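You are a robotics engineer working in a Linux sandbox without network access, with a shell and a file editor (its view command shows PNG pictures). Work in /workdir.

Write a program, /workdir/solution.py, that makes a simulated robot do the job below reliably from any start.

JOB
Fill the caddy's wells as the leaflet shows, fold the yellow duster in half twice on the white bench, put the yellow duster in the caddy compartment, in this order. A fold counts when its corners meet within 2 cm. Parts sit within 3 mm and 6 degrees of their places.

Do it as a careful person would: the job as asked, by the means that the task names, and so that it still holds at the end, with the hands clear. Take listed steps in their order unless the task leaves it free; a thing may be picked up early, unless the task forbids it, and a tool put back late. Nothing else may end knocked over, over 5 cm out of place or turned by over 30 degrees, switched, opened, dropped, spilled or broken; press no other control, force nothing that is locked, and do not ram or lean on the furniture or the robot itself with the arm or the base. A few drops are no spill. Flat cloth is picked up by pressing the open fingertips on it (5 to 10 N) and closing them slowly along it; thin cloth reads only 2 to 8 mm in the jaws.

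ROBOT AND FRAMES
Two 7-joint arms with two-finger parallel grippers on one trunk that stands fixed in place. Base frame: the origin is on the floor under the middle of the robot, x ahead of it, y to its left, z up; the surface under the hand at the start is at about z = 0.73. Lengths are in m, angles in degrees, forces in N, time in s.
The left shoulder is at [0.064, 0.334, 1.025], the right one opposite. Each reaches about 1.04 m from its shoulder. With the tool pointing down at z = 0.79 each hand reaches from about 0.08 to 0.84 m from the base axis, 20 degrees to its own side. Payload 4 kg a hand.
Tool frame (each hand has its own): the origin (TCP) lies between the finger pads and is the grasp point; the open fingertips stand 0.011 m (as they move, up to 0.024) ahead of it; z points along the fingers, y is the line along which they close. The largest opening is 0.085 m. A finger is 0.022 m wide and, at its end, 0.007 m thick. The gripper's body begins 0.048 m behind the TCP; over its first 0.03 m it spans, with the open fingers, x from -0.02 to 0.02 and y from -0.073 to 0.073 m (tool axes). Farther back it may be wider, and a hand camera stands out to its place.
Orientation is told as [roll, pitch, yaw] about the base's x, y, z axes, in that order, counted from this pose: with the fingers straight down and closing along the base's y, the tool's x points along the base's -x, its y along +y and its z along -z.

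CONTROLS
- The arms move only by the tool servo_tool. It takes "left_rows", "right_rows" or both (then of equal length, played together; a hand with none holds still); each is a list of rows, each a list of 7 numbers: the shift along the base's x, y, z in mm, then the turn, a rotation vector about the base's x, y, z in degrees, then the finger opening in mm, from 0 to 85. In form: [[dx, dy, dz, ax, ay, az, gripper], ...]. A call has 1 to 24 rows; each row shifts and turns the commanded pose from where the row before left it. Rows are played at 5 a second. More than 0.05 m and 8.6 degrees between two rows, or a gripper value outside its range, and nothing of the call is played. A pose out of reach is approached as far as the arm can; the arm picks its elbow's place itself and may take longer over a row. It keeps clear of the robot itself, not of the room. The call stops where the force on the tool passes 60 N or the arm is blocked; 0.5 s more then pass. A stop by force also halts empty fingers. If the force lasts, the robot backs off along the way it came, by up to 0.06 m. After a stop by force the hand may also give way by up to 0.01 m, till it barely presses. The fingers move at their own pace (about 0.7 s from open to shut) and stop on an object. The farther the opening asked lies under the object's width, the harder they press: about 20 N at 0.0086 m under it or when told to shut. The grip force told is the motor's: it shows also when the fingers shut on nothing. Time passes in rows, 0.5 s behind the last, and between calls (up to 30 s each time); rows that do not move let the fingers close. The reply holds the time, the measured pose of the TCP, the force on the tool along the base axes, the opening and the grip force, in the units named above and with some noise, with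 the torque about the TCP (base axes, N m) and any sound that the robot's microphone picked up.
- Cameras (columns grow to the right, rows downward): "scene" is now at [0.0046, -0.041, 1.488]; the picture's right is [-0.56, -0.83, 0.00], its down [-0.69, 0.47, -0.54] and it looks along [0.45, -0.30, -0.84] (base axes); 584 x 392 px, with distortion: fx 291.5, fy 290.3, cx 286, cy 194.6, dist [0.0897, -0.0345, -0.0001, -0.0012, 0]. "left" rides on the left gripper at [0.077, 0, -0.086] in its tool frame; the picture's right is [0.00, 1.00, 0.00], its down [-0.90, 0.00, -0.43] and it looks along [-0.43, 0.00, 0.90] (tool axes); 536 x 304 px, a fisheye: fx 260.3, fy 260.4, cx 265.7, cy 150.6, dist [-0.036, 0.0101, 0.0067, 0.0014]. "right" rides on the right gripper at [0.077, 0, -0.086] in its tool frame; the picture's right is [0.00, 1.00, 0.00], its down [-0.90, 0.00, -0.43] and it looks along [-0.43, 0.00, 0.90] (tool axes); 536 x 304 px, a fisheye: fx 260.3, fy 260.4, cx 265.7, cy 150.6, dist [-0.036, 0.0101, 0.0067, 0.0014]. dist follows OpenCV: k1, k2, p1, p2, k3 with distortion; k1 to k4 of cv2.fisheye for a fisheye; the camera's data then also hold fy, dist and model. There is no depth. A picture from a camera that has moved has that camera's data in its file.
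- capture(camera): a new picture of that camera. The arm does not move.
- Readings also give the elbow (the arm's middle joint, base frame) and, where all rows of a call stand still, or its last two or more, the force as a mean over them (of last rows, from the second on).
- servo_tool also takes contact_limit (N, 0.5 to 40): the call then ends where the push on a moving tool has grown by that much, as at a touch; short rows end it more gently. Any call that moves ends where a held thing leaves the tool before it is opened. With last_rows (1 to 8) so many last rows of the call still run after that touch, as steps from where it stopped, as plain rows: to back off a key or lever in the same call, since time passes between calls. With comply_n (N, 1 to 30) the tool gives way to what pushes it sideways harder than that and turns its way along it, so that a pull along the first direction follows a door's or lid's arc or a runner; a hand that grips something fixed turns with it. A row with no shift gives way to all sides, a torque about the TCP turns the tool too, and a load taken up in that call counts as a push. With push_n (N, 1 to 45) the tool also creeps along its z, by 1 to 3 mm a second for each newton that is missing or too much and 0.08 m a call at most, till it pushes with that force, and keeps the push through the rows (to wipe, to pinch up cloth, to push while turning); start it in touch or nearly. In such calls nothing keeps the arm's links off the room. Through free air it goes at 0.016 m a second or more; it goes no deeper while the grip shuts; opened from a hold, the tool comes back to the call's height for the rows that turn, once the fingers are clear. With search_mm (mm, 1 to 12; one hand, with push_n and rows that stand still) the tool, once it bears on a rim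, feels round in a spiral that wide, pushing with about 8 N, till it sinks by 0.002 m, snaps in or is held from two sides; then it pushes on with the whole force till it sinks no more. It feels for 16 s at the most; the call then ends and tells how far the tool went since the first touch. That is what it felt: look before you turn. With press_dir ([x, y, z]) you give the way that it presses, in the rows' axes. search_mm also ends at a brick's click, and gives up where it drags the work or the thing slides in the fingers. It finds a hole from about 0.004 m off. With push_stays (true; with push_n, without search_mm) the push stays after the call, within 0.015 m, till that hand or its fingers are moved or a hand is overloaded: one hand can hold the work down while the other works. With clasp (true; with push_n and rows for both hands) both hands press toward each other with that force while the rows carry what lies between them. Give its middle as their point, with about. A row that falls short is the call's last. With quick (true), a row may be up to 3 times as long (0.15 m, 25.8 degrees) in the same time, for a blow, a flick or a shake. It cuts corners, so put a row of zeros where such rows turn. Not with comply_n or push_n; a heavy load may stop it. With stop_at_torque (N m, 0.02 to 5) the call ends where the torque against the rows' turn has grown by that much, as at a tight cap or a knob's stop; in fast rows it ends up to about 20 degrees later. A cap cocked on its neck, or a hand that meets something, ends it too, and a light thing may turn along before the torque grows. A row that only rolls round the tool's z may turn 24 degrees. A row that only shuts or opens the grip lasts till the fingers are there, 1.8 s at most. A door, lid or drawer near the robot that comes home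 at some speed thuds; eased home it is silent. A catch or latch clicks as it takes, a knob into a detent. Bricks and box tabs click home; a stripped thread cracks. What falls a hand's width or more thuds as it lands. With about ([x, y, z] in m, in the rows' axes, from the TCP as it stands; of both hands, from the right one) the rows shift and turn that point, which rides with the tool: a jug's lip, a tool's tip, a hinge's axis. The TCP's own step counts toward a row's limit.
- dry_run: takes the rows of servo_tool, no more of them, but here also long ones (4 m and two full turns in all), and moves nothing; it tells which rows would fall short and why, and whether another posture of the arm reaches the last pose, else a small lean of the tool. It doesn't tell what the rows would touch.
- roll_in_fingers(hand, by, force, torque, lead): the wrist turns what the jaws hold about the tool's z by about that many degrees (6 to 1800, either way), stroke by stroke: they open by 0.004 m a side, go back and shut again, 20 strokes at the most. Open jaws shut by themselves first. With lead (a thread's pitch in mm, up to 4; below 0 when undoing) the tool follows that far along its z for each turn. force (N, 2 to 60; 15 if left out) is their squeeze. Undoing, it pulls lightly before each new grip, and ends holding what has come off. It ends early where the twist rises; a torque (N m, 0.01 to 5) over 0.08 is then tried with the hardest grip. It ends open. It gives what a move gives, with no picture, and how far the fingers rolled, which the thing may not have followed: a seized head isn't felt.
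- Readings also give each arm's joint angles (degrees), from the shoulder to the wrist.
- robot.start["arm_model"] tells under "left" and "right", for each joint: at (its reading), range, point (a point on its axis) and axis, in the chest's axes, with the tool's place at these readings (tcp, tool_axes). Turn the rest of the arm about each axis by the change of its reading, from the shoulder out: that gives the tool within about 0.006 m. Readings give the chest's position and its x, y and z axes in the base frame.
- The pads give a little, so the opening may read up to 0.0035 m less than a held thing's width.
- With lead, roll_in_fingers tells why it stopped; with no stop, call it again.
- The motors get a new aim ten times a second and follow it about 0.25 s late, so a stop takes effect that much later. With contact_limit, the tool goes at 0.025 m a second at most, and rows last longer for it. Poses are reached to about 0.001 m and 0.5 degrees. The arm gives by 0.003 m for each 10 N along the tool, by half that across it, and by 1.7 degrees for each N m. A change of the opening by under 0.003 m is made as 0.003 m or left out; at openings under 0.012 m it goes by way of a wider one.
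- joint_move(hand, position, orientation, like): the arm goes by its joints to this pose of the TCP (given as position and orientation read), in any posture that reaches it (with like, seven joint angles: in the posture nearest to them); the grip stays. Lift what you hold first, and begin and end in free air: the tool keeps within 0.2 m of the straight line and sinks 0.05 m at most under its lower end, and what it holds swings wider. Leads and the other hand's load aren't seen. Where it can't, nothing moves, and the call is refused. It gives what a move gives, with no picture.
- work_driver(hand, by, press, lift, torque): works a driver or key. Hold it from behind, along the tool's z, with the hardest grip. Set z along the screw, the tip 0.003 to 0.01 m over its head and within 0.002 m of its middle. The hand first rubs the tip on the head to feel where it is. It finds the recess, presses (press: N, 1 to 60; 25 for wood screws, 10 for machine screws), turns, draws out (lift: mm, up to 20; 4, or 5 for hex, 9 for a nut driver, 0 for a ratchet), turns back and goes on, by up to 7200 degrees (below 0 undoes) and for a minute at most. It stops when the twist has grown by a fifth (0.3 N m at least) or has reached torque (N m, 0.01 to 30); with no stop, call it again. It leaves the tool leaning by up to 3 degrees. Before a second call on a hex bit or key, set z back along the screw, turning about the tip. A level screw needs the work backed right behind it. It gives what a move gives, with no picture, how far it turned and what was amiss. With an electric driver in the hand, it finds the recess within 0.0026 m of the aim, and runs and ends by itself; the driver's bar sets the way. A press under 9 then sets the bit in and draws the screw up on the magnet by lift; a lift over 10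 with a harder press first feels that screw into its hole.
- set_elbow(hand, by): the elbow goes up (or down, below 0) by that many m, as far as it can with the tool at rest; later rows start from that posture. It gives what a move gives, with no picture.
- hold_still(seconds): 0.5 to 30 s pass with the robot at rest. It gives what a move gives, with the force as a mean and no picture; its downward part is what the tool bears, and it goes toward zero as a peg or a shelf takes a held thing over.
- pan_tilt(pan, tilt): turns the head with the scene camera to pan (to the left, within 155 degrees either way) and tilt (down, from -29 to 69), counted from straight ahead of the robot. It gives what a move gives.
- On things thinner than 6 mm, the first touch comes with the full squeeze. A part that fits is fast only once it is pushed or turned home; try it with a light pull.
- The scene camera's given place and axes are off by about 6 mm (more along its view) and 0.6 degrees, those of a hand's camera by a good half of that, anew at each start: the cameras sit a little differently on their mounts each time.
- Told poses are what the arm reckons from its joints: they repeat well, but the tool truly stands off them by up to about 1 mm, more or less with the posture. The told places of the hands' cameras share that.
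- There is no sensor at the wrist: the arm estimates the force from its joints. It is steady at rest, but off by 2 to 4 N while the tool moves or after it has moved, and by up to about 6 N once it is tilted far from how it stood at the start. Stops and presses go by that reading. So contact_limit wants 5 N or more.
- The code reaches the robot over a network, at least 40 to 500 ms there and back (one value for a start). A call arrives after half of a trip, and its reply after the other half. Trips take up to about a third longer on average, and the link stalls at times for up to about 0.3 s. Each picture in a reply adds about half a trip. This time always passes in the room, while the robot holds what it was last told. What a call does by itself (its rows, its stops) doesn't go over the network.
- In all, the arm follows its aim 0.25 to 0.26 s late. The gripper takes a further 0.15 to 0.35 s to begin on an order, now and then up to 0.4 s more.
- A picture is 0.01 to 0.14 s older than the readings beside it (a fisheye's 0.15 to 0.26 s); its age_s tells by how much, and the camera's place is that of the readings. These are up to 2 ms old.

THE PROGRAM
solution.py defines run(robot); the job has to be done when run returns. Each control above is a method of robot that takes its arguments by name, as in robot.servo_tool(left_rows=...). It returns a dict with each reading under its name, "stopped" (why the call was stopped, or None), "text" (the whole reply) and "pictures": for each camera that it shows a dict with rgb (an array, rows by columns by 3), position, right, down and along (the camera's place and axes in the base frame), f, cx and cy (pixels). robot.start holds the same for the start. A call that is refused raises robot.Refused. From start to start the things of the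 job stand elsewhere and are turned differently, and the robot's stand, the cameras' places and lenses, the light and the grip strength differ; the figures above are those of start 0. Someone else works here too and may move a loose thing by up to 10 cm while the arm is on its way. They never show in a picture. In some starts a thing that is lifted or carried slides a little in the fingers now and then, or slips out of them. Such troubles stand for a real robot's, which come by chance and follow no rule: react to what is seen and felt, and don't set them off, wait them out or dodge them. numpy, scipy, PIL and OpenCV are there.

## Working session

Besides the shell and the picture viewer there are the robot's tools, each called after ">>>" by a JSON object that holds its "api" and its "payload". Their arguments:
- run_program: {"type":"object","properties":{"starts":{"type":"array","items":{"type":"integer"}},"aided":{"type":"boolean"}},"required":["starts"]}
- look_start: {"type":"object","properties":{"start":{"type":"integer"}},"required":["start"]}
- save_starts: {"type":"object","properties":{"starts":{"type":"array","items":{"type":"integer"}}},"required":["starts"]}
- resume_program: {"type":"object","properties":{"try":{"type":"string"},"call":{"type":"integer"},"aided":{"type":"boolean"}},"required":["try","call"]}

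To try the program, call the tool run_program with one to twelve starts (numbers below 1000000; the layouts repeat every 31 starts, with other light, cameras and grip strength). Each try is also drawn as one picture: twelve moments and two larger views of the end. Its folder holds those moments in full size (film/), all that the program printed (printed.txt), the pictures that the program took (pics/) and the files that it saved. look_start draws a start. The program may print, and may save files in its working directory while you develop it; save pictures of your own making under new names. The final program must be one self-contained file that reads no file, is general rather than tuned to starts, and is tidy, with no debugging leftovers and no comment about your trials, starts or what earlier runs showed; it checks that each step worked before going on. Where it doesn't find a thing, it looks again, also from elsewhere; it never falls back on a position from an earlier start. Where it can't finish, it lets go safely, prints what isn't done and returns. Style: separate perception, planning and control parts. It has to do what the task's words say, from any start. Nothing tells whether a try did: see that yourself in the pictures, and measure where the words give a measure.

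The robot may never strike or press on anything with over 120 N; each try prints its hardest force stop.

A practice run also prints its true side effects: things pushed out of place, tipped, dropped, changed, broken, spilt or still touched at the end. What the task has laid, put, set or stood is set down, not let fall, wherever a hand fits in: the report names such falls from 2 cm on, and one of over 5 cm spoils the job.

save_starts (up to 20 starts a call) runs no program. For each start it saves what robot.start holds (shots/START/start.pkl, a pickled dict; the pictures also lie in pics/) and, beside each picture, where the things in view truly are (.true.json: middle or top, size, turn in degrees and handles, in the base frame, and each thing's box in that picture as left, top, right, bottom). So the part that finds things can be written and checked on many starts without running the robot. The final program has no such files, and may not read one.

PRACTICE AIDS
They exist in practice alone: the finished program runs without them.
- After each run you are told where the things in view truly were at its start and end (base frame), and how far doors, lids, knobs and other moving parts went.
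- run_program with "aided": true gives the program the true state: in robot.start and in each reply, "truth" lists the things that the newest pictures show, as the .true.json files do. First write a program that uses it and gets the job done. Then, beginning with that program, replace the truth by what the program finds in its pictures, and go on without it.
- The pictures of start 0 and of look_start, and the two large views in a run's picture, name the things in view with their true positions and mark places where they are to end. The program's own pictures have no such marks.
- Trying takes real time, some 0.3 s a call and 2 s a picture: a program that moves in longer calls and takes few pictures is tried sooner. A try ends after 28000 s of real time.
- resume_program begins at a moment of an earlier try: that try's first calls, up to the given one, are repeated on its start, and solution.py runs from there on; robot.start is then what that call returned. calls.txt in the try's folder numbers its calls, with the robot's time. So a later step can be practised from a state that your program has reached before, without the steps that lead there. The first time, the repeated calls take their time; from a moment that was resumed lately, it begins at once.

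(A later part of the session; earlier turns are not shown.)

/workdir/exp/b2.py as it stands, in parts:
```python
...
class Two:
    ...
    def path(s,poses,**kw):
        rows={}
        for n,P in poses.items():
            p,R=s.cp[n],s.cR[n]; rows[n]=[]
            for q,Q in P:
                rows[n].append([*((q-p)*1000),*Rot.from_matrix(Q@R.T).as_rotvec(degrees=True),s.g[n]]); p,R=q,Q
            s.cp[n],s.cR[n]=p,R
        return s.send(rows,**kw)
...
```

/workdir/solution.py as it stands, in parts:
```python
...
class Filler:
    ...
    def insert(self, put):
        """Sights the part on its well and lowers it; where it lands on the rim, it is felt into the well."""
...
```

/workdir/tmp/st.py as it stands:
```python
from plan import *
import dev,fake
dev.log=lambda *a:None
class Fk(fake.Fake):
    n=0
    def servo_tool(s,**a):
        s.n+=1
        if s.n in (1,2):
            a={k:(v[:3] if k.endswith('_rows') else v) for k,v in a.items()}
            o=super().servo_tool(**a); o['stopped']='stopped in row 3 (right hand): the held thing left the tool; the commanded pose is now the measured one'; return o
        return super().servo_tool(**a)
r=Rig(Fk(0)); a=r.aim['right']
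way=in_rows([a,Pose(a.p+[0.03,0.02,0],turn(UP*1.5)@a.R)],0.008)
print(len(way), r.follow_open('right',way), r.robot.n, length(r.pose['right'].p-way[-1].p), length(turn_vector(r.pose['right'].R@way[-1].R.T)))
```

```bash
cd /workdir && sed -i "s/o=super().servo_tool(\*\*a); o\['stopped'\]/o=dict(super().servo_tool(**a)); o['stopped']/" tmp/st.py && PYTHONPATH=tmp:$PYTHONPATH python3 tmp/st.py; grep -n "log(" solution.py; cp solution.py tmp/final_059.py; rm -rf tmp/src_059; cp -r src tmp/src_059; sed -n 1,30p solution.py; python3 -c "
import sys; sys.path.insert(0,'/workdir'); import solution; print('ok')"
```

```text
11 None 3 0.0 2.702692218087353e-16
510:    return np.log(np.asarray(colour, np.float32) + 0.06) @ np.float32(
"""Fill the caddy's wells as the leaflet shows, fold the duster twice and stow it."""

import copy
import functools
import itertools
from collections import namedtuple

import cv2
import numpy as np
from scipy import ndimage, optimize
from scipy.spatial.transform import Rotation


# --------------------------------------------------------------------------------------
# Geometry
# --------------------------------------------------------------------------------------

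UP = np.array([0.0, 0.0, 1.0])
Pose = namedtuple("Pose", "p R")


def unit(v):
    v = np.asarray(v, float)
    return v / np.maximum(np.linalg.norm(v, axis=-1, keepdims=True), 1e-12)


def length(v):
    return np.linalg.norm(v, axis=-1)


ok
```

>>> {"api": "run_program", "payload": {"starts": [775,776,781,782,785,791,794,795,799,800,801,802], "aided": false}}

```text
start 775: the program ran to its end; ended at 166 s after 134 calls; force stops 0; side effects: wax pot on the floor; picture: runs/059_start775/film.png
truly, at the start (base frame, m): wooden caddy middle [0.359, -0.197, 0.752], turned -90.0 degrees; green wax pot middle [0.449, -0.031, 0.752], turned -7.0 degrees; orange polish bottle middle [0.666, -0.066, 0.768], turned 56.0 degrees; blue polish bottle middle [0.438, -0.352, 0.768], turned -85.0 degrees; white swab tube middle [0.556, -0.043, 0.764], turned -9.0 degrees; red buffing brush middle [0.605, -0.049, 0.766], turned -137.0 degrees; yellow duster middle [0.426, -0.558, 0.73], its own corners [[0.309, -0.417, 0.731], [0.285, -0.665, 0.731], [0.535, -0.692, 0.731], [0.559, -0.444, 0.731]], 100% lying open; white bench top [0.497, -0.377, 0.73], turned -90.0 degrees; caddy compartment top [0.333, -0.197, 0.745], turned -90.0 degrees; door middle [0.822, 0.45, 0.999], turned to 0.0 degrees (shut 0.0, open 100.0); primer can middle [0.717, -0.677, 0.809], turned -105.0 degrees; polishing kit leaflet middle [0.686, -0.347, 0.863], turned -90.0 degrees; door lever middle [0.822, 0.162, 1.021], turned to -0.0 degrees (shut 0.0, open 40.0); silicone tub middle [0.697, -0.857, 0.78], turned -76.0 degrees
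truly, at the end (base frame, m): wooden caddy middle [0.359, -0.197, 0.752], turned -90.0 degrees; green wax pot middle [0.456, 0.192, 0.02], turned -177.0 degrees; orange polish bottle middle [0.666, -0.066, 0.768], turned 56.0 degrees; blue polish bottle middle [0.438, -0.352, 0.768], turned -85.0 degrees; white swab tube middle [0.556, -0.043, 0.764], turned -9.0 degrees; red buffing brush middle [0.605, -0.049, 0.766], turned -137.0 degrees; yellow duster middle [0.426, -0.558, 0.73], its own corners [[0.309, -0.417, 0.731], [0.285, -0.665, 0.731], [0.535, -0.692, 0.731], [0.559, -0.444, 0.731]], 100% lying open; white bench top [0.497, -0.377, 0.73], turned -90.0 degrees; caddy compartment top [0.333, -0.197, 0.745], turned -90.0 degrees
truly, parts that move: door turns from 0 (shut) to 100 (open) degrees: 0 at the start, 0 to 0 on the way, 0 at the end; door lever turns from 0 (shut) to 40 (open) degrees: -0 at the start, -0 to -0 on the way, -0 at the end
green wax pot: the right hand did not get there: stopped in row 8 (right hand): the held thing left the tool; the commanded pose is now the measured one
Stopped: not found: green wax pot
Not done: fill the caddy's wells; fold the duster in half; fold it in half again; put it in the compartment

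start 776: the program ran to its end; ended at 983 s after 546 calls; force stops 0; side effects: none; picture: runs/059_start776/film.png
truly, at the start (base frame, m): wooden caddy middle [0.352, -0.287, 0.752], turned 88.0 degrees; green wax pot middle [0.541, -0.376, 0.752], turned 41.0 degrees; orange polish bottle middle [0.411, -0.096, 0.777], turned -179.0 degrees; blue polish bottle middle [0.642, -0.033, 0.768], turned 83.0 degrees; white swab tube middle [0.521, -0.048, 0.764], turned -32.0 degrees; red buffing brush middle [0.354, -0.093, 0.775], turned -44.0 degrees; yellow duster middle [0.419, -0.504, 0.73], its own corners [[0.291, -0.373, 0.731], [0.286, -0.622, 0.731], [0.539, -0.629, 0.731], [0.543, -0.38, 0.73]], 100% lying open; white bench top [0.497, -0.377, 0.73], turned -90.0 degrees; caddy compartment top [0.378, -0.288, 0.745], turned 88.0 degrees; door lever middle [0.822, 0.161, 1.021], turned to -0.0 degrees (shut 0.0, open 40.0); light switch rocker middle [0.784, -0.2, 1.193], turned to 7.0 degrees (shut -7.0, open 7.0); primer can middle [0.717, -0.677, 0.809], turned -105.0 degrees; polishing kit leaflet middle [0.686, -0.347, 0.863], turned -90.0 degrees; polishing project board middle [0.385, -0.198, 0.734], turned -88.0 degrees; silicone tub middle [0.697, -0.857, 0.78], turned -76.0 degrees
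truly, at the end (base frame, m): wooden caddy middle [0.348, -0.286, 0.752], turned 91.0 degrees; green wax pot middle [0.258, -0.376, 0.769], turned 91.0 degrees; orange polish bottle middle [0.257, -0.324, 0.785], turned 89.0 degrees; blue polish bottle middle [0.257, -0.276, 0.785], turned 92.0 degrees; white swab tube middle [0.256, -0.233, 0.781], turned 90.0 degrees; red buffing brush middle [0.255, -0.191, 0.783], turned -107.0 degrees; yellow duster middle [0.382, -0.296, 0.75], its own corners [[0.331, -0.364, 0.747], [0.329, -0.363, 0.747], [0.331, -0.361, 0.746], [0.335, -0.356, 0.748]], 27% lying open; white bench top [0.497, -0.377, 0.73], turned -90.0 degrees; caddy compartment top [0.374, -0.286, 0.745], turned 91.0 degrees
truly, parts that move: door lever turns from 0 (shut) to 40 (open) degrees: -0 at the start, -0 to -0 on the way, -0 at the end; light switch rocker turns from -7 (shut) to 7 (open) degrees: 7 at the start, 7 to 7 on the way, 7 at the end
white swab tube: it can't be set down as it lies in the fingers
red buffing brush: it can't be set down as it lies in the fingers
Done.

start 781: the program ran to its end; ended at 1019 s after 616 calls; force stops 0; side effects: none; picture: runs/059_start781/film.png
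truly, at the start (base frame, m): wooden caddy middle [0.395, 0.069, 0.752], turned -139.0 degrees; green wax pot middle [0.518, 0.237, 0.761], turned -45.0 degrees; orange polish bottle middle [0.68, 0.077, 0.744], turned 38.0 degrees; blue polish bottle middle [0.637, 0.041, 0.768], turned -30.0 degrees; white swab tube middle [0.513, 0.354, 0.764], turned 151.0 degrees; red buffing brush middle [0.574, 0.421, 0.766], turned 15.0 degrees; yellow duster middle [0.696, -0.146, 0.73], its own corners [[0.514, -0.165, 0.731], [0.707, -0.323, 0.731], [0.869, -0.13, 0.731], [0.676, 0.027, 0.731]], 100% lying open; white bench top [0.653, 0.049, 0.73], turned -45.0 degrees; caddy compartment top [0.378, 0.089, 0.745], turned -139.0 degrees; polishing project board middle [0.459, 0.11, 0.734], turned -45.0 degrees; light switch rocker middle [0.731, 0.377, 1.193], turned to 7.0 degrees (shut -7.0, open 7.0); polishing kit leaflet middle [0.766, 0.204, 0.863], turned -45.0 degrees
truly, at the end (base frame, m): wooden caddy middle [0.395, 0.069, 0.752], turned -139.0 degrees; green wax pot middle [0.523, 0.06, 0.769], turned -141.0 degrees; orange polish bottle middle [0.484, 0.025, 0.785], turned -136.0 degrees; blue polish bottle middle [0.447, -0.006, 0.785], turned -138.0 degrees; white swab tube middle [0.415, -0.036, 0.781], turned -138.0 degrees; red buffing brush middle [0.382, -0.064, 0.783], turned 105.0 degrees; yellow duster middle [0.362, 0.083, 0.751], its own corners [[0.275, 0.086, 0.748], [0.279, 0.084, 0.747], [0.284, 0.085, 0.746], [0.286, 0.084, 0.749]], 26% lying open; white bench top [0.653, 0.049, 0.73], turned -45.0 degrees; caddy compartment top [0.377, 0.089, 0.745], turned -139.0 degrees; door lever middle [0.503, 0.66, 1.021], turned to -0.0 degrees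 (shut 0.0, open 40.0); polishing project board middle [0.459, 0.11, 0.734], turned -45.0 degrees; light switch rocker middle [0.731, 0.377, 1.193], turned to 7.0 degrees (shut -7.0, open 7.0)
truly, parts that move: light switch rocker turns from -7 (shut) to 7 (open) degrees: 7 at the start, 7 to 7 on the way, 7 at the end; door lever turns from 0 (shut) to 40 (open) degrees: -0 at the start, -0 to -0 on the way, -0 at the end
orange polish bottle: there is no way to take it
orange polish bottle: there is no way to take it
orange polish bottle: there is no way to take it
orange polish bottle: there is no way to take it
orange polish bottle: there is no way to take it
orange polish bottle: there is no way to take it
blue polish bottle: it is not where it was seen
Done.

start 782: the program ran to its end; ended at 652 s after 433 calls; force stops 0; side effects: none; picture: runs/059_start782/film.png
truly, at the start (base frame, m): wooden caddy middle [0.445, 0.058, 0.752], turned -44.0 degrees; green wax pot middle [0.743, 0.022, 0.753], turned -23.0 degrees; orange polish bottle middle [0.685, 0.061, 0.768], turned -157.0 degrees; blue polish bottle middle [0.476, 0.245, 0.777], turned -67.0 degrees; white swab tube middle [0.607, 0.146, 0.773], turned -44.0 degrees; red buffing brush middle [0.582, 0.331, 0.766], turned -157.0 degrees; yellow duster middle [0.723, -0.131, 0.73], its own corners [[0.54, -0.129, 0.731], [0.713, -0.308, 0.731], [0.897, -0.135, 0.731], [0.723, 0.045, 0.73]], 100% lying open; white bench top [0.689, 0.014, 0.73], turned -45.0 degrees; caddy compartment top [0.427, 0.04, 0.745], turned -44.0 degrees; polishing project board middle [0.474, 0.09, 0.734], turned -44.0 degrees; polishing kit leaflet middle [0.801, 0.169, 0.863],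 turned -45.0 degrees; door lever middle [0.538, 0.625, 1.021], turned to -0.0 degrees (shut 0.0, open 40.0)
truly, at the end (base frame, m): wooden caddy middle [0.445, 0.058, 0.752], turned -44.0 degrees; green wax pot middle [0.443, 0.187, 0.769], turned -44.0 degrees; orange polish bottle middle [0.48, 0.151, 0.785], turned -42.0 degrees; blue polish bottle middle [0.516, 0.118, 0.785], turned -43.0 degrees; white swab tube middle [0.548, 0.087, 0.781], turned -43.0 degrees; red buffing brush middle [0.579, 0.059, 0.783], turned 52.0 degrees; yellow duster middle [0.431, 0.025, 0.75], its own corners [[0.443, -0.059, 0.748], [0.443, -0.058, 0.747], [0.441, -0.056, 0.746], [0.441, -0.049, 0.749]], 27% lying open; white bench top [0.689, 0.014, 0.73], turned -45.0 degrees; caddy compartment top [0.427, 0.039, 0.745], turned -44.0 degrees; door lever middle [0.538, 0.625, 1.021], turned to -0.0 degrees (shut 0.0, open 40.0); polishing project board middle [0.475, 0.089, 0.734], turned -44.0 degrees; light switch rocker middle [0.766, 0.342, 1.193], turned to 7.0 degrees (shut -7.0, open 7.0); door middle [0.334, 0.829, 0.999], turned to 0.0 degrees (shut 0.0, open 100.0)
truly, parts that move: door lever turns from 0 (shut) to 40 (open) degrees: -0 at the start, -0 to -0 on the way, -0 at the end; door turns from 0 (shut) to 100 (open) degrees: 0 at the start, 0 to 0 on the way, 0 at the end; light switch rocker turns from -7 (shut) to 7 (open) degrees: 7 at the start, 7 to 7 on the way, 7 at the end
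Done.

start 785: the program ran to its end; ended at 722 s after 478 calls; force stops 0; side effects: none; picture: runs/059_start785/film.png
truly, at the start (base frame, m): wooden caddy middle [0.483, 0.09, 0.752], turned 137.0 degrees; green wax pot middle [0.581, 0.247, 0.761], turned 18.0 degrees; orange polish bottle middle [0.729, 0.122, 0.768], turned -156.0 degrees; blue polish bottle middle [0.477, 0.358, 0.768], turned -59.0 degrees; white swab tube middle [0.554, 0.303, 0.773], turned 163.0 degrees; red buffing brush middle [0.559, 0.419, 0.766], turned 62.0 degrees; yellow duster middle [0.732, -0.137, 0.73], its own corners [[0.549, -0.132, 0.731], [0.719, -0.314, 0.731], [0.905, -0.144, 0.731], [0.735, 0.038, 0.731]], 100% lying open; white bench top [0.689, 0.085, 0.73], turned -45.0 degrees; caddy compartment top [0.501, 0.109, 0.745], turned 137.0 degrees; polishing project board middle [0.494, 0.145, 0.734], turned -45.0 degrees; polishing kit leaflet middle [0.801, 0.239, 0.863], turned -45.0 degrees; door lever middle [0.538, 0.695, 1.021], turned to -0.0 degrees (shut 0.0, open 40.0)
truly, at the end (base frame, m): wooden caddy middle [0.483, 0.09, 0.752], turned 137.0 degrees; green wax pot middle [0.488, -0.039, 0.769], turned 138.0 degrees; orange polish bottle middle [0.45, -0.004, 0.785], turned 136.0 degrees; blue polish bottle middle [0.414, 0.03, 0.785], turned 138.0 degrees; white swab tube middle [0.381, 0.059, 0.781], turned 134.0 degrees; red buffing brush middle [0.35, 0.088, 0.783], turned 12.0 degrees; yellow duster middle [0.514, 0.106, 0.751], its own corners [[0.521, 0.019, 0.748], [0.519, 0.025, 0.747], [0.517, 0.028, 0.746], [0.52, 0.028, 0.749]], 26% lying open; white bench top [0.689, 0.085, 0.73], turned -45.0 degrees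; caddy compartment top [0.501, 0.109, 0.745], turned 137.0 degrees; door middle [0.334, 0.899, 0.999], turned to 0.0 degrees (shut 0.0, open 100.0); door lever middle [0.538, 0.695, 1.021], turned to -0.0 degrees (shut 0.0, open 40.0)
truly, parts that move: door lever turns from 0 (shut) to 40 (open) degrees: -0 at the start, -0 to -0 on the way, -0 at the end; door turns from 0 (shut) to 100 (open) degrees: 0 at the start, 0 to 0 on the way, 0 at the end
Done.

start 791: the program ran to its end; ended at 841 s after 557 calls; force stops 0; side effects: none; picture: runs/059_start791/film.png
truly, at the start (base frame, m): wooden caddy middle [0.482, 0.051, 0.752], turned -49.0 degrees; green wax pot middle [0.592, 0.264, 0.761], turned -133.0 degrees; orange polish bottle middle [0.727, 0.129, 0.777], turned 131.0 degrees; blue polish bottle middle [0.514, 0.272, 0.777], turned 147.0 degrees; white swab tube middle [0.588, 0.335, 0.743], turned -45.0 degrees; red buffing brush middle [0.613, 0.168, 0.775], turned 152.0 degrees; yellow duster middle [0.756, -0.168, 0.73], its own corners [[0.573, -0.18, 0.731], [0.76, -0.346, 0.731], [0.929, -0.159, 0.731], [0.743, 0.006, 0.731]], 100% lying open; white bench top [0.724, 0.049, 0.73], turned -45.0 degrees; caddy compartment top [0.463, 0.034, 0.745], turned -49.0 degrees; polishing project board middle [0.53, 0.11, 0.734], turned -45.0 degrees; door lever middle [0.573, 0.66, 1.021], turned to -0.0 degrees (shut 0.0, open 40.0); polishing kit leaflet middle [0.836, 0.204, 0.863], turned -45.0 degrees
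truly, at the end (base frame, m): wooden caddy middle [0.483, 0.051, 0.752], turned -49.0 degrees; green wax pot middle [0.493, 0.179, 0.769], turned -49.0 degrees; orange polish bottle middle [0.528, 0.139, 0.785], turned -47.0 degrees; blue polish bottle middle [0.56, 0.103, 0.785], turned -51.0 degrees; white swab tube middle [0.587, 0.07, 0.781], turned -50.0 degrees; red buffing brush middle [0.616, 0.038, 0.783], turned 142.0 degrees; yellow duster middle [0.466, 0.023, 0.751], its own corners [[0.469, -0.065, 0.747], [0.464, -0.058, 0.747], [0.462, -0.054, 0.746], [0.466, -0.057, 0.749]], 27% lying open; white bench top [0.724, 0.049, 0.73], turned -45.0 degrees; caddy compartment top [0.463, 0.033, 0.745], turned -49.0 degrees; door middle [0.369, 0.864, 0.999], turned to 0.0 degrees (shut 0.0, open 100.0); door lever middle [0.573, 0.66, 1.021], turned to -0.0 degrees (shut 0.0, open 40.0)
truly, parts that move: door lever turns from 0 (shut) to 40 (open) degrees: -0 at the start, -0 to -0 on the way, -0 at the end; door turns from 0 (shut) to 100 (open) degrees: 0 at the start, 0 to 0 on the way, 0 at the end
Done.

start 794: the program ran to its end; ended at 731 s after 479 calls; force stops 0; side effects: none; picture: runs/059_start794/film.png
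truly, at the start (base frame, m): wooden caddy middle [0.511, -0.021, 0.752], turned 147.0 degrees; green wax pot middle [0.523, 0.328, 0.752], turned 32.0 degrees; orange polish bottle middle [0.632, 0.134, 0.777], turned -131.0 degrees; blue polish bottle middle [0.45, 0.202, 0.777], turned 92.0 degrees; white swab tube middle [0.557, 0.286, 0.764], turned 134.0 degrees; red buffing brush middle [0.759, 0.035, 0.766], turned -139.0 degrees; yellow duster middle [0.723, -0.131, 0.73], its own corners [[0.54, -0.129, 0.731], [0.713, -0.308, 0.731], [0.897, -0.135, 0.731], [0.723, 0.045, 0.731]], 100% lying open; white bench top [0.689, 0.014, 0.73], turned -45.0 degrees; caddy compartment top [0.526, 0.001, 0.745], turned 147.0 degrees; polishing project board middle [0.494, 0.074, 0.734], turned -45.0 degrees; polishing kit leaflet middle [0.801, 0.169, 0.863], turned -45.0 degrees; door lever middle [0.538, 0.625, 1.021], turned to -0.0 degrees (shut 0.0, open 40.0)
truly, at the end (base frame, m): wooden caddy middle [0.511, -0.021, 0.752], turned 147.0 degrees; green wax pot middle [0.535, -0.147, 0.769], turned 147.0 degrees; orange polish bottle middle [0.493, -0.119, 0.785], turned 147.0 degrees; blue polish bottle middle [0.452, -0.092, 0.785], turned 147.0 degrees; white swab tube middle [0.416, -0.068, 0.781], turned 147.0 degrees; red buffing brush middle [0.381, -0.045, 0.783], turned -169.0 degrees; yellow duster middle [0.536, 0.0, 0.751], its own corners [[0.561, -0.083, 0.748], [0.56, -0.08, 0.747], [0.558, -0.078, 0.746], [0.558, -0.073, 0.749]], 27% lying open; white bench top [0.689, 0.014, 0.73], turned -45.0 degrees; caddy compartment top [0.525, 0.001, 0.745], turned 147.0 degrees; door lever middle [0.538, 0.625, 1.021], turned to -0.0 degrees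 (shut 0.0, open 40.0); polishing project board middle [0.494, 0.074, 0.734], turned -45.0 degrees; door middle [0.334, 0.829, 0.999], turned to 0.0 degrees (shut 0.0, open 100.0)
truly, parts that move: door lever turns from 0 (shut) to 40 (open) degrees: -0 at the start, -0 to -0 on the way, -0 at the end; door turns from 0 (shut) to 100 (open) degrees: 0 at the start, 0 to 0 on the way, 0 at the end
Done.

start 795: the program ran to its end; ended at 837 s after 550 calls; force stops 0; side effects: none; picture: runs/059_start795/film.png
truly, at the start (base frame, m): wooden caddy middle [0.439, -0.015, 0.752], turned -43.0 degrees; green wax pot middle [0.544, 0.252, 0.752], turned 138.0 degrees; orange polish bottle middle [0.613, 0.067, 0.777], turned 123.0 degrees; blue polish bottle middle [0.68, -0.008, 0.744], turned 39.0 degrees; white swab tube middle [0.676, -0.042, 0.764], turned 30.0 degrees; red buffing brush middle [0.564, 0.108, 0.775], turned -43.0 degrees; yellow duster middle [0.723, -0.202, 0.73], its own corners [[0.54, -0.2, 0.731], [0.713, -0.379, 0.731], [0.897, -0.205, 0.731], [0.723, -0.026, 0.731]], 100% lying open; white bench top [0.689, -0.057, 0.73], turned -45.0 degrees; caddy compartment top [0.421, -0.034, 0.745], turned -43.0 degrees; polishing project board middle [0.468, 0.017, 0.734], turned -43.0 degrees; light switch rocker middle [0.766, 0.271, 1.193], turned to 7.0 degrees (shut -7.0, open 7.0); polishing kit leaflet middle [0.801, 0.098, 0.863], turned -45.0 degrees
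truly, at the end (base frame, m): wooden caddy middle [0.438, -0.015, 0.752], turned -43.0 degrees; green wax pot middle [0.435, 0.113, 0.769], turned -44.0 degrees; orange polish bottle middle [0.474, 0.078, 0.785], turned -42.0 degrees; blue polish bottle middle [0.509, 0.045, 0.785], turned -43.0 degrees; white swab tube middle [0.54, 0.015, 0.781], turned -41.0 degrees; red buffing brush middle [0.572, -0.014, 0.783], turned -53.0 degrees; yellow duster middle [0.424, -0.044, 0.751], its own corners [[0.436, -0.129, 0.747], [0.431, -0.128, 0.747], [0.432, -0.124, 0.746], [0.433, -0.119, 0.748]], 26% lying open; white bench top [0.689, -0.057, 0.73], turned -45.0 degrees; caddy compartment top [0.421, -0.034, 0.745], turned -43.0 degrees; door lever middle [0.538, 0.554, 1.021], turned to -0.0 degrees (shut 0.0, open 40.0); polishing project board middle [0.468, 0.017, 0.734], turned -43.0 degrees; light switch rocker middle [0.766, 0.271, 1.193], turned to 7.0 degrees (shut -7.0, open 7.0)
truly, parts that move: light switch rocker turns from -7 (shut) to 7 (open) degrees: 7 at the start, 7 to 7 on the way, 7 at the end; door lever turns from 0 (shut) to 40 (open) degrees: -0 at the start, -0 to -0 on the way, -0 at the end
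blue polish bottle: it can't be set down as it lies in the fingers
Done.

start 799: the program ran to its end; ended at 1041 s after 564 calls; force stops 0; side effects: none; picture: runs/059_start799/film.png
truly, at the start (base frame, m): wooden caddy middle [0.407, 0.102, 0.752], turned -139.0 degrees; green wax pot middle [0.55, 0.368, 0.752], turned 159.0 degrees; orange polish bottle middle [0.668, 0.1, 0.768], turned -33.0 degrees; blue polish bottle middle [0.476, 0.279, 0.777], turned -45.0 degrees; white swab tube middle [0.596, 0.066, 0.773], turned -96.0 degrees; red buffing brush middle [0.558, 0.197, 0.775], turned -45.0 degrees; yellow duster middle [0.732, -0.14, 0.73], its own corners [[0.55, -0.158, 0.731], [0.742, -0.317, 0.731], [0.905, -0.125, 0.731], [0.713, 0.034, 0.731]], 100% lying open; white bench top [0.653, 0.049, 0.73], turned -45.0 degrees; caddy compartment top [0.39, 0.121, 0.745], turned -139.0 degrees; polishing project board middle [0.459, 0.11, 0.734], turned -45.0 degrees; polishing kit leaflet middle [0.766, 0.204, 0.863], turned -45.0 degrees
truly, at the end (base frame, m): wooden caddy middle [0.407, 0.102, 0.752], turned -139.0 degrees; green wax pot middle [0.536, 0.092, 0.769], turned -139.0 degrees; orange polish bottle middle [0.496, 0.058, 0.785], turned -138.0 degrees; blue polish bottle middle [0.46, 0.026, 0.785], turned -138.0 degrees; white swab tube middle [0.427, -0.004, 0.781], turned -162.0 degrees; red buffing brush middle [0.395, -0.031, 0.783], turned -75.0 degrees; yellow duster middle [0.377, 0.118, 0.751], its own corners [[0.29, 0.116, 0.747], [0.292, 0.121, 0.747], [0.296, 0.122, 0.746], [0.301, 0.114, 0.748]], 26% lying open; white bench top [0.653, 0.049, 0.73], turned -45.0 degrees; caddy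 compartment top [0.39, 0.121, 0.745], turned -139.0 degrees; door lever middle [0.503, 0.66, 1.021], turned to -0.0 degrees (shut 0.0, open 40.0); polishing project board middle [0.459, 0.11, 0.734], turned -45.0 degrees; light switch rocker middle [0.731, 0.377, 1.193], turned to 7.0 degrees (shut -7.0, open 7.0)
truly, parts that move: door lever turns from 0 (shut) to 40 (open) degrees: -0 at the start, -0 to -0 on the way, -0 at the end; light switch rocker turns from -7 (shut) to 7 (open) degrees: 7 at the start, 7 to 7 on the way, 7 at the end
white swab tube: its label could not be turned to the front
Done.

start 800: the program ran to its end; ended at 779 s after 493 calls; force stops 0; side effects: none; picture: runs/059_start800/film.png
truly, at the start (base frame, m): wooden caddy middle [0.359, -0.197, 0.752], turned -90.0 degrees; green wax pot middle [0.544, -0.22, 0.761], turned -119.0 degrees; orange polish bottle middle [0.673, -0.09, 0.768], turned 21.0 degrees; blue polish bottle middle [0.534, -0.089, 0.777], turned -90.0 degrees; white swab tube middle [0.614, -0.071, 0.764], turned 18.0 degrees; red buffing brush middle [0.556, -0.375, 0.766], turned -127.0 degrees; yellow duster middle [0.373, -0.492, 0.73], its own corners [[0.224, -0.386, 0.731], [0.264, -0.632, 0.731], [0.513, -0.594, 0.731], [0.473, -0.349, 0.731]], 100% lying open; white bench top [0.497, -0.377, 0.73], turned -90.0 degrees; caddy compartment top [0.333, -0.197, 0.745], turned -90.0 degrees; light switch rocker middle [0.784, -0.2, 1.193], turned to 7.0 degrees (shut -7.0, open 7.0); polishing project board middle [0.402, -0.197, 0.734], turned -90.0 degrees; polishing kit leaflet middle [0.686, -0.347, 0.863], turned -90.0 degrees; primer can middle [0.717, -0.677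, 0.809], turned -105.0 degrees
truly, at the end (base frame, m): wooden caddy middle [0.359, -0.197, 0.752], turned -90.0 degrees; green wax pot middle [0.452, -0.107, 0.769], turned -90.0 degrees; orange polish bottle middle [0.452, -0.16, 0.785], turned -91.0 degrees; blue polish bottle middle [0.452, -0.207, 0.785], turned -90.0 degrees; white swab tube middle [0.452, -0.251, 0.781], turned -91.0 degrees; red buffing brush middle [0.452, -0.293, 0.783], turned -117.0 degrees; yellow duster middle [0.327, -0.208, 0.75], its own corners [[0.271, -0.274, 0.747], [0.271, -0.272, 0.747], [0.274, -0.268, 0.746], [0.278, -0.267, 0.749]], 27% lying open; white bench top [0.497, -0.377, 0.73], turned -90.0 degrees; caddy compartment top [0.333, -0.197, 0.745], turned -90.0 degrees
truly, parts that move: light switch rocker turns from -7 (shut) to 7 (open) degrees: 7 at the start, 7 to 7 on the way, 7 at the end; door lever turns from 0 (shut) to 40 (open) degrees: -0 at the start, -0 to -0 on the way, -0 at the end
Done.

start 801: the program ran to its end; ended at 631 s after 430 calls; force stops 0; side effects: none; picture: runs/059_start801/film.png
truly, at the start (base frame, m): wooden caddy middle [0.499, 0.079, 0.752], turned -45.0 degrees; green wax pot middle [0.549, 0.262, 0.761], turned -132.0 degrees; orange polish bottle middle [0.725, 0.063, 0.745], turned 37.0 degrees; blue polish bottle middle [0.369, 0.172, 0.768], turned 139.0 degrees; white swab tube middle [0.671, 0.033, 0.764], turned 155.0 degrees; red buffing brush middle [0.572, 0.351, 0.766], turned -144.0 degrees; yellow duster middle [0.767, -0.145, 0.73], its own corners [[0.584, -0.129, 0.731], [0.743, -0.321, 0.731], [0.939, -0.163, 0.731], [0.781, 0.03, 0.731]], 100% lying open;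 caddy compartment top [0.481, 0.061, 0.745], turned -45.0 degrees; polishing project board middle [0.53, 0.11, 0.734], turned -45.0 degrees; light switch rocker middle [0.802, 0.377, 1.193], turned to 7.0 degrees (shut -7.0, open 7.0); door lever middle [0.573, 0.66, 1.021], turned to -0.0 degrees (shut 0.0, open 40.0); polishing kit leaflet middle [0.836, 0.204, 0.863], turned -45.0 degrees
truly, at the end (base frame, m): wooden caddy middle [0.525, 0.11, 0.752], turned -48.0 degrees; green wax pot middle [0.532, 0.239, 0.769], turned -48.0 degrees; orange polish bottle middle [0.567, 0.2, 0.785], turned -48.0 degrees; blue polish bottle middle [0.48, 0.017, 0.76], turned 42.0 degrees; white swab tube middle [0.409, 0.112, 0.779], turned 143.0 degrees; red buffing brush middle [0.572, 0.351, 0.766], turned -144.0 degrees; yellow duster middle [0.767, -0.145, 0.73], its own corners [[0.584, -0.129, 0.731], [0.743, -0.321, 0.731], [0.939, -0.163, 0.731], [0.781, 0.03, 0.731]], 100% lying open; white bench top [0.724, 0.049, 0.73], turned -45.0 degrees; caddy compartment top [0.506, 0.093, 0.745], turned -48.0 degrees; door middle [0.369, 0.864, 0.999], turned to 0.0 degrees (shut 0.0, open 100.0); door lever middle [0.573, 0.66, 1.021], turned to -0.0 degrees (shut 0.0, open 40.0)
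truly, parts that move: light switch rocker turns from -7 (shut) to 7 (open) degrees: 7 at the start, 7 to 7 on the way, 7 at the end; door lever turns from 0 (shut) to 40 (open) degrees: -0 at the start, -0 to -0 on the way, -0 at the end; door turns from 0 (shut) to 100 (open) degrees: 0 at the start, 0 to 0 on the way, 0 at the end
blue polish bottle: it is not in the fingers
blue polish bottle: the fingers met something on the way down
blue polish bottle: the fingers met something on the way down
blue polish bottle: the fingers met something on the way down
blue polish bottle: the fingers met something on the way down
blue polish bottle: the fingers met something on the way down
blue polish bottle: the fingers met something on the way down
Stopped: the blue polish bottle would not go into its well
Not done: fill the caddy's wells; fold the duster in half; fold it in half again; put it in the compartment

start 802: the program ran to its end; ended at 822 s after 476 calls; force stops 0; side effects: none; picture: runs/059_start802/film.png
truly, at the start (base frame, m): wooden caddy middle [0.359, -0.147, 0.752], turned -90.0 degrees; green wax pot middle [0.537, 0.001, 0.756], turned 56.0 degrees; orange polish bottle middle [0.516, -0.116, 0.777], turned -138.0 degrees; blue polish bottle middle [0.641, -0.032, 0.768], turned 103.0 degrees; white swab tube middle [0.532, -0.234, 0.773], turned -52.0 degrees; red buffing brush middle [0.546, -0.335, 0.767], turned 66.0 degrees; yellow duster middle [0.419, -0.454, 0.73], its own corners [[0.291, -0.323, 0.731], [0.286, -0.572, 0.731], [0.539, -0.579, 0.731], [0.543, -0.33, 0.73]], 100% lying open; white bench top [0.497, -0.327, 0.73], turned -90.0 degrees; caddy compartment top [0.333, -0.147, 0.745], turned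 -90.0 degrees; polishing project board middle [0.402, -0.147, 0.734], turned -90.0 degrees; primer can middle [0.717, -0.627, 0.809], turned -105.0 degrees; polishing kit leaflet middle [0.686, -0.297, 0.863], turned -90.0 degrees
truly, at the end (base frame, m): wooden caddy middle [0.359, -0.147, 0.752], turned -90.0 degrees; green wax pot middle [0.451, -0.058, 0.769], turned -92.0 degrees; orange polish bottle middle [0.451, -0.109, 0.785], turned -91.0 degrees; blue polish bottle middle [0.451, -0.158, 0.785], turned -90.0 degrees; white swab tube middle [0.45, -0.202, 0.781], turned -91.0 degrees; red buffing brush middle [0.451, -0.244, 0.783], turned 95.0 degrees; yellow duster middle [0.329, -0.158, 0.75], its own corners [[0.272, -0.223, 0.747], [0.276, -0.223, 0.747], [0.278, -0.218, 0.746], [0.278, -0.217, 0.748]], 26% lying open; white bench top [0.497, -0.327, 0.73], turned -90.0 degrees; caddy compartment top [0.333, -0.147, 0.745], turned -90.0 degrees
truly, parts that move: door lever turns from 0 (shut) to 40 (open) degrees: -0 at the start, -0 to -0 on the way, -0 at the end
Done.
```

```bash
cd /workdir; ls runs/059_start775 runs/059_start775/pics | head -80; sed -n 1,90p runs/059_start775/calls.txt | awk '{printf "%s %s %s | ", $1,$2,$4} END{print ""}'
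```

```text
runs/059_start775:
calls.txt
film
film.png
pics
printed.txt
solution.py

runs/059_start775/pics:
000_left.json
000_left.png
000_right.json
000_right.png
000_scene.json
000_scene.png
020_right.json
020_right.png
024_right.json
024_right.png
028_right.json
028_right.png
031_right.json
031_right.png
036_right.json
036_right.png
040_right.json
040_right.png
045_right.json
045_right.png
049_right.json
049_right.png
054_right.json
054_right.png
058_right.json
058_right.png
063_right.json
063_right.png
071_right.json
071_right.png
089_right.json
089_right.png
094_right.json
094_right.png
098_right.json
098_right.png
103_right.json
103_right.png
107_right.json
107_right.png
112_right.json
112_right.png
116_right.json
116_right.png
121_right.json
121_right.png
125_right.json
125_right.png
130_right.json
130_right.png
134_right.json
134_right.png
139_right.json
139_right.png
143_right.json
143_right.png
151_right.json
151_right.png
154_right.json
154_right.png
1 0.7 dry_run | 2 6.0 servo_tool | 3 8.2 servo_tool | 4 12.1 joint_move | 5 13.2 hold_still | 6 18.6 servo_tool | 7 20.3 servo_tool | 8 22.1 joint_move | 9 23.2 hold_still | 10 24.4 hold_still | 11 28.7 joint_move | 12 29.8 hold_still | 13 32.0 servo_tool | 14 33.0 hold_still | 15 33.1 capture | 16 36.4 servo_tool | 17 37.4 hold_still | 18 37.5 capture | 19 40.8 servo_tool | 20 41.8 hold_still | 21 41.9 capture | 22 45.1 servo_tool | 23 46.2 hold_still | 24 46.3 capture | 25 46.8 dry_run | 26 49.5 servo_tool | 27 50.5 hold_still | 28 50.6 capture | 29 50.8 dry_run | 30 52.0 servo_tool | 31 53.0 hold_still | 32 53.1 capture | 33 53.3 dry_run | 34 54.8 servo_tool | 35 56.0 hold_still | 36 56.0 capture | 37 56.2 dry_run | 38 57.9 servo_tool | 39 59.0 hold_still | 40 59.0 capture | 41 59.2 dry_run | 42 61.1 servo_tool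 | 43 62.2 hold_still | 44 62.2 capture | 45 62.4 dry_run | 46 64.0 servo_tool | 47 65.0 hold_still | 48 65.1 capture | 49 65.3 dry_run | 50 66.9 servo_tool | 51 67.9 hold_still | 52 68.0 capture | 53 74.0 dry_run | 54 74.0 dry_run | 55 75.6 servo_tool | 56 75.7 dry_run | 57 77.3 servo_tool | 58 78.3 hold_still | 59 78.4 capture | 60 79.4 servo_tool | 61 81.4 servo_tool | 62 83.3 servo_tool | 63 84.3 hold_still | 64 85.5 servo_tool | 65 85.7 dry_run | 66 87.7 servo_tool | 67 89.1 servo_tool | 68 90.2 hold_still | 69 91.9 servo_tool | 70 93.5 servo_tool | 71 93.6 dry_run | 72 95.1 servo_tool | 73 96.2 hold_still | 74 96.3 capture | 75 96.5 dry_run | 76 97.8 servo_tool | 77 98.9 hold_still | 78 99.0 capture | 79 99.8 dry_run | 80 100.9 servo_tool | 81 102.0 hold_still | 82 102.1 capture | 83 102.8 dry_run | 84 105.3 servo_tool | 85 106.4 hold_still | 86 106.5 capture | 87 107.0 dry_run | 88 108.6 servo_tool | 89 109.7 hold_still | 90 109.7 capture | 
```

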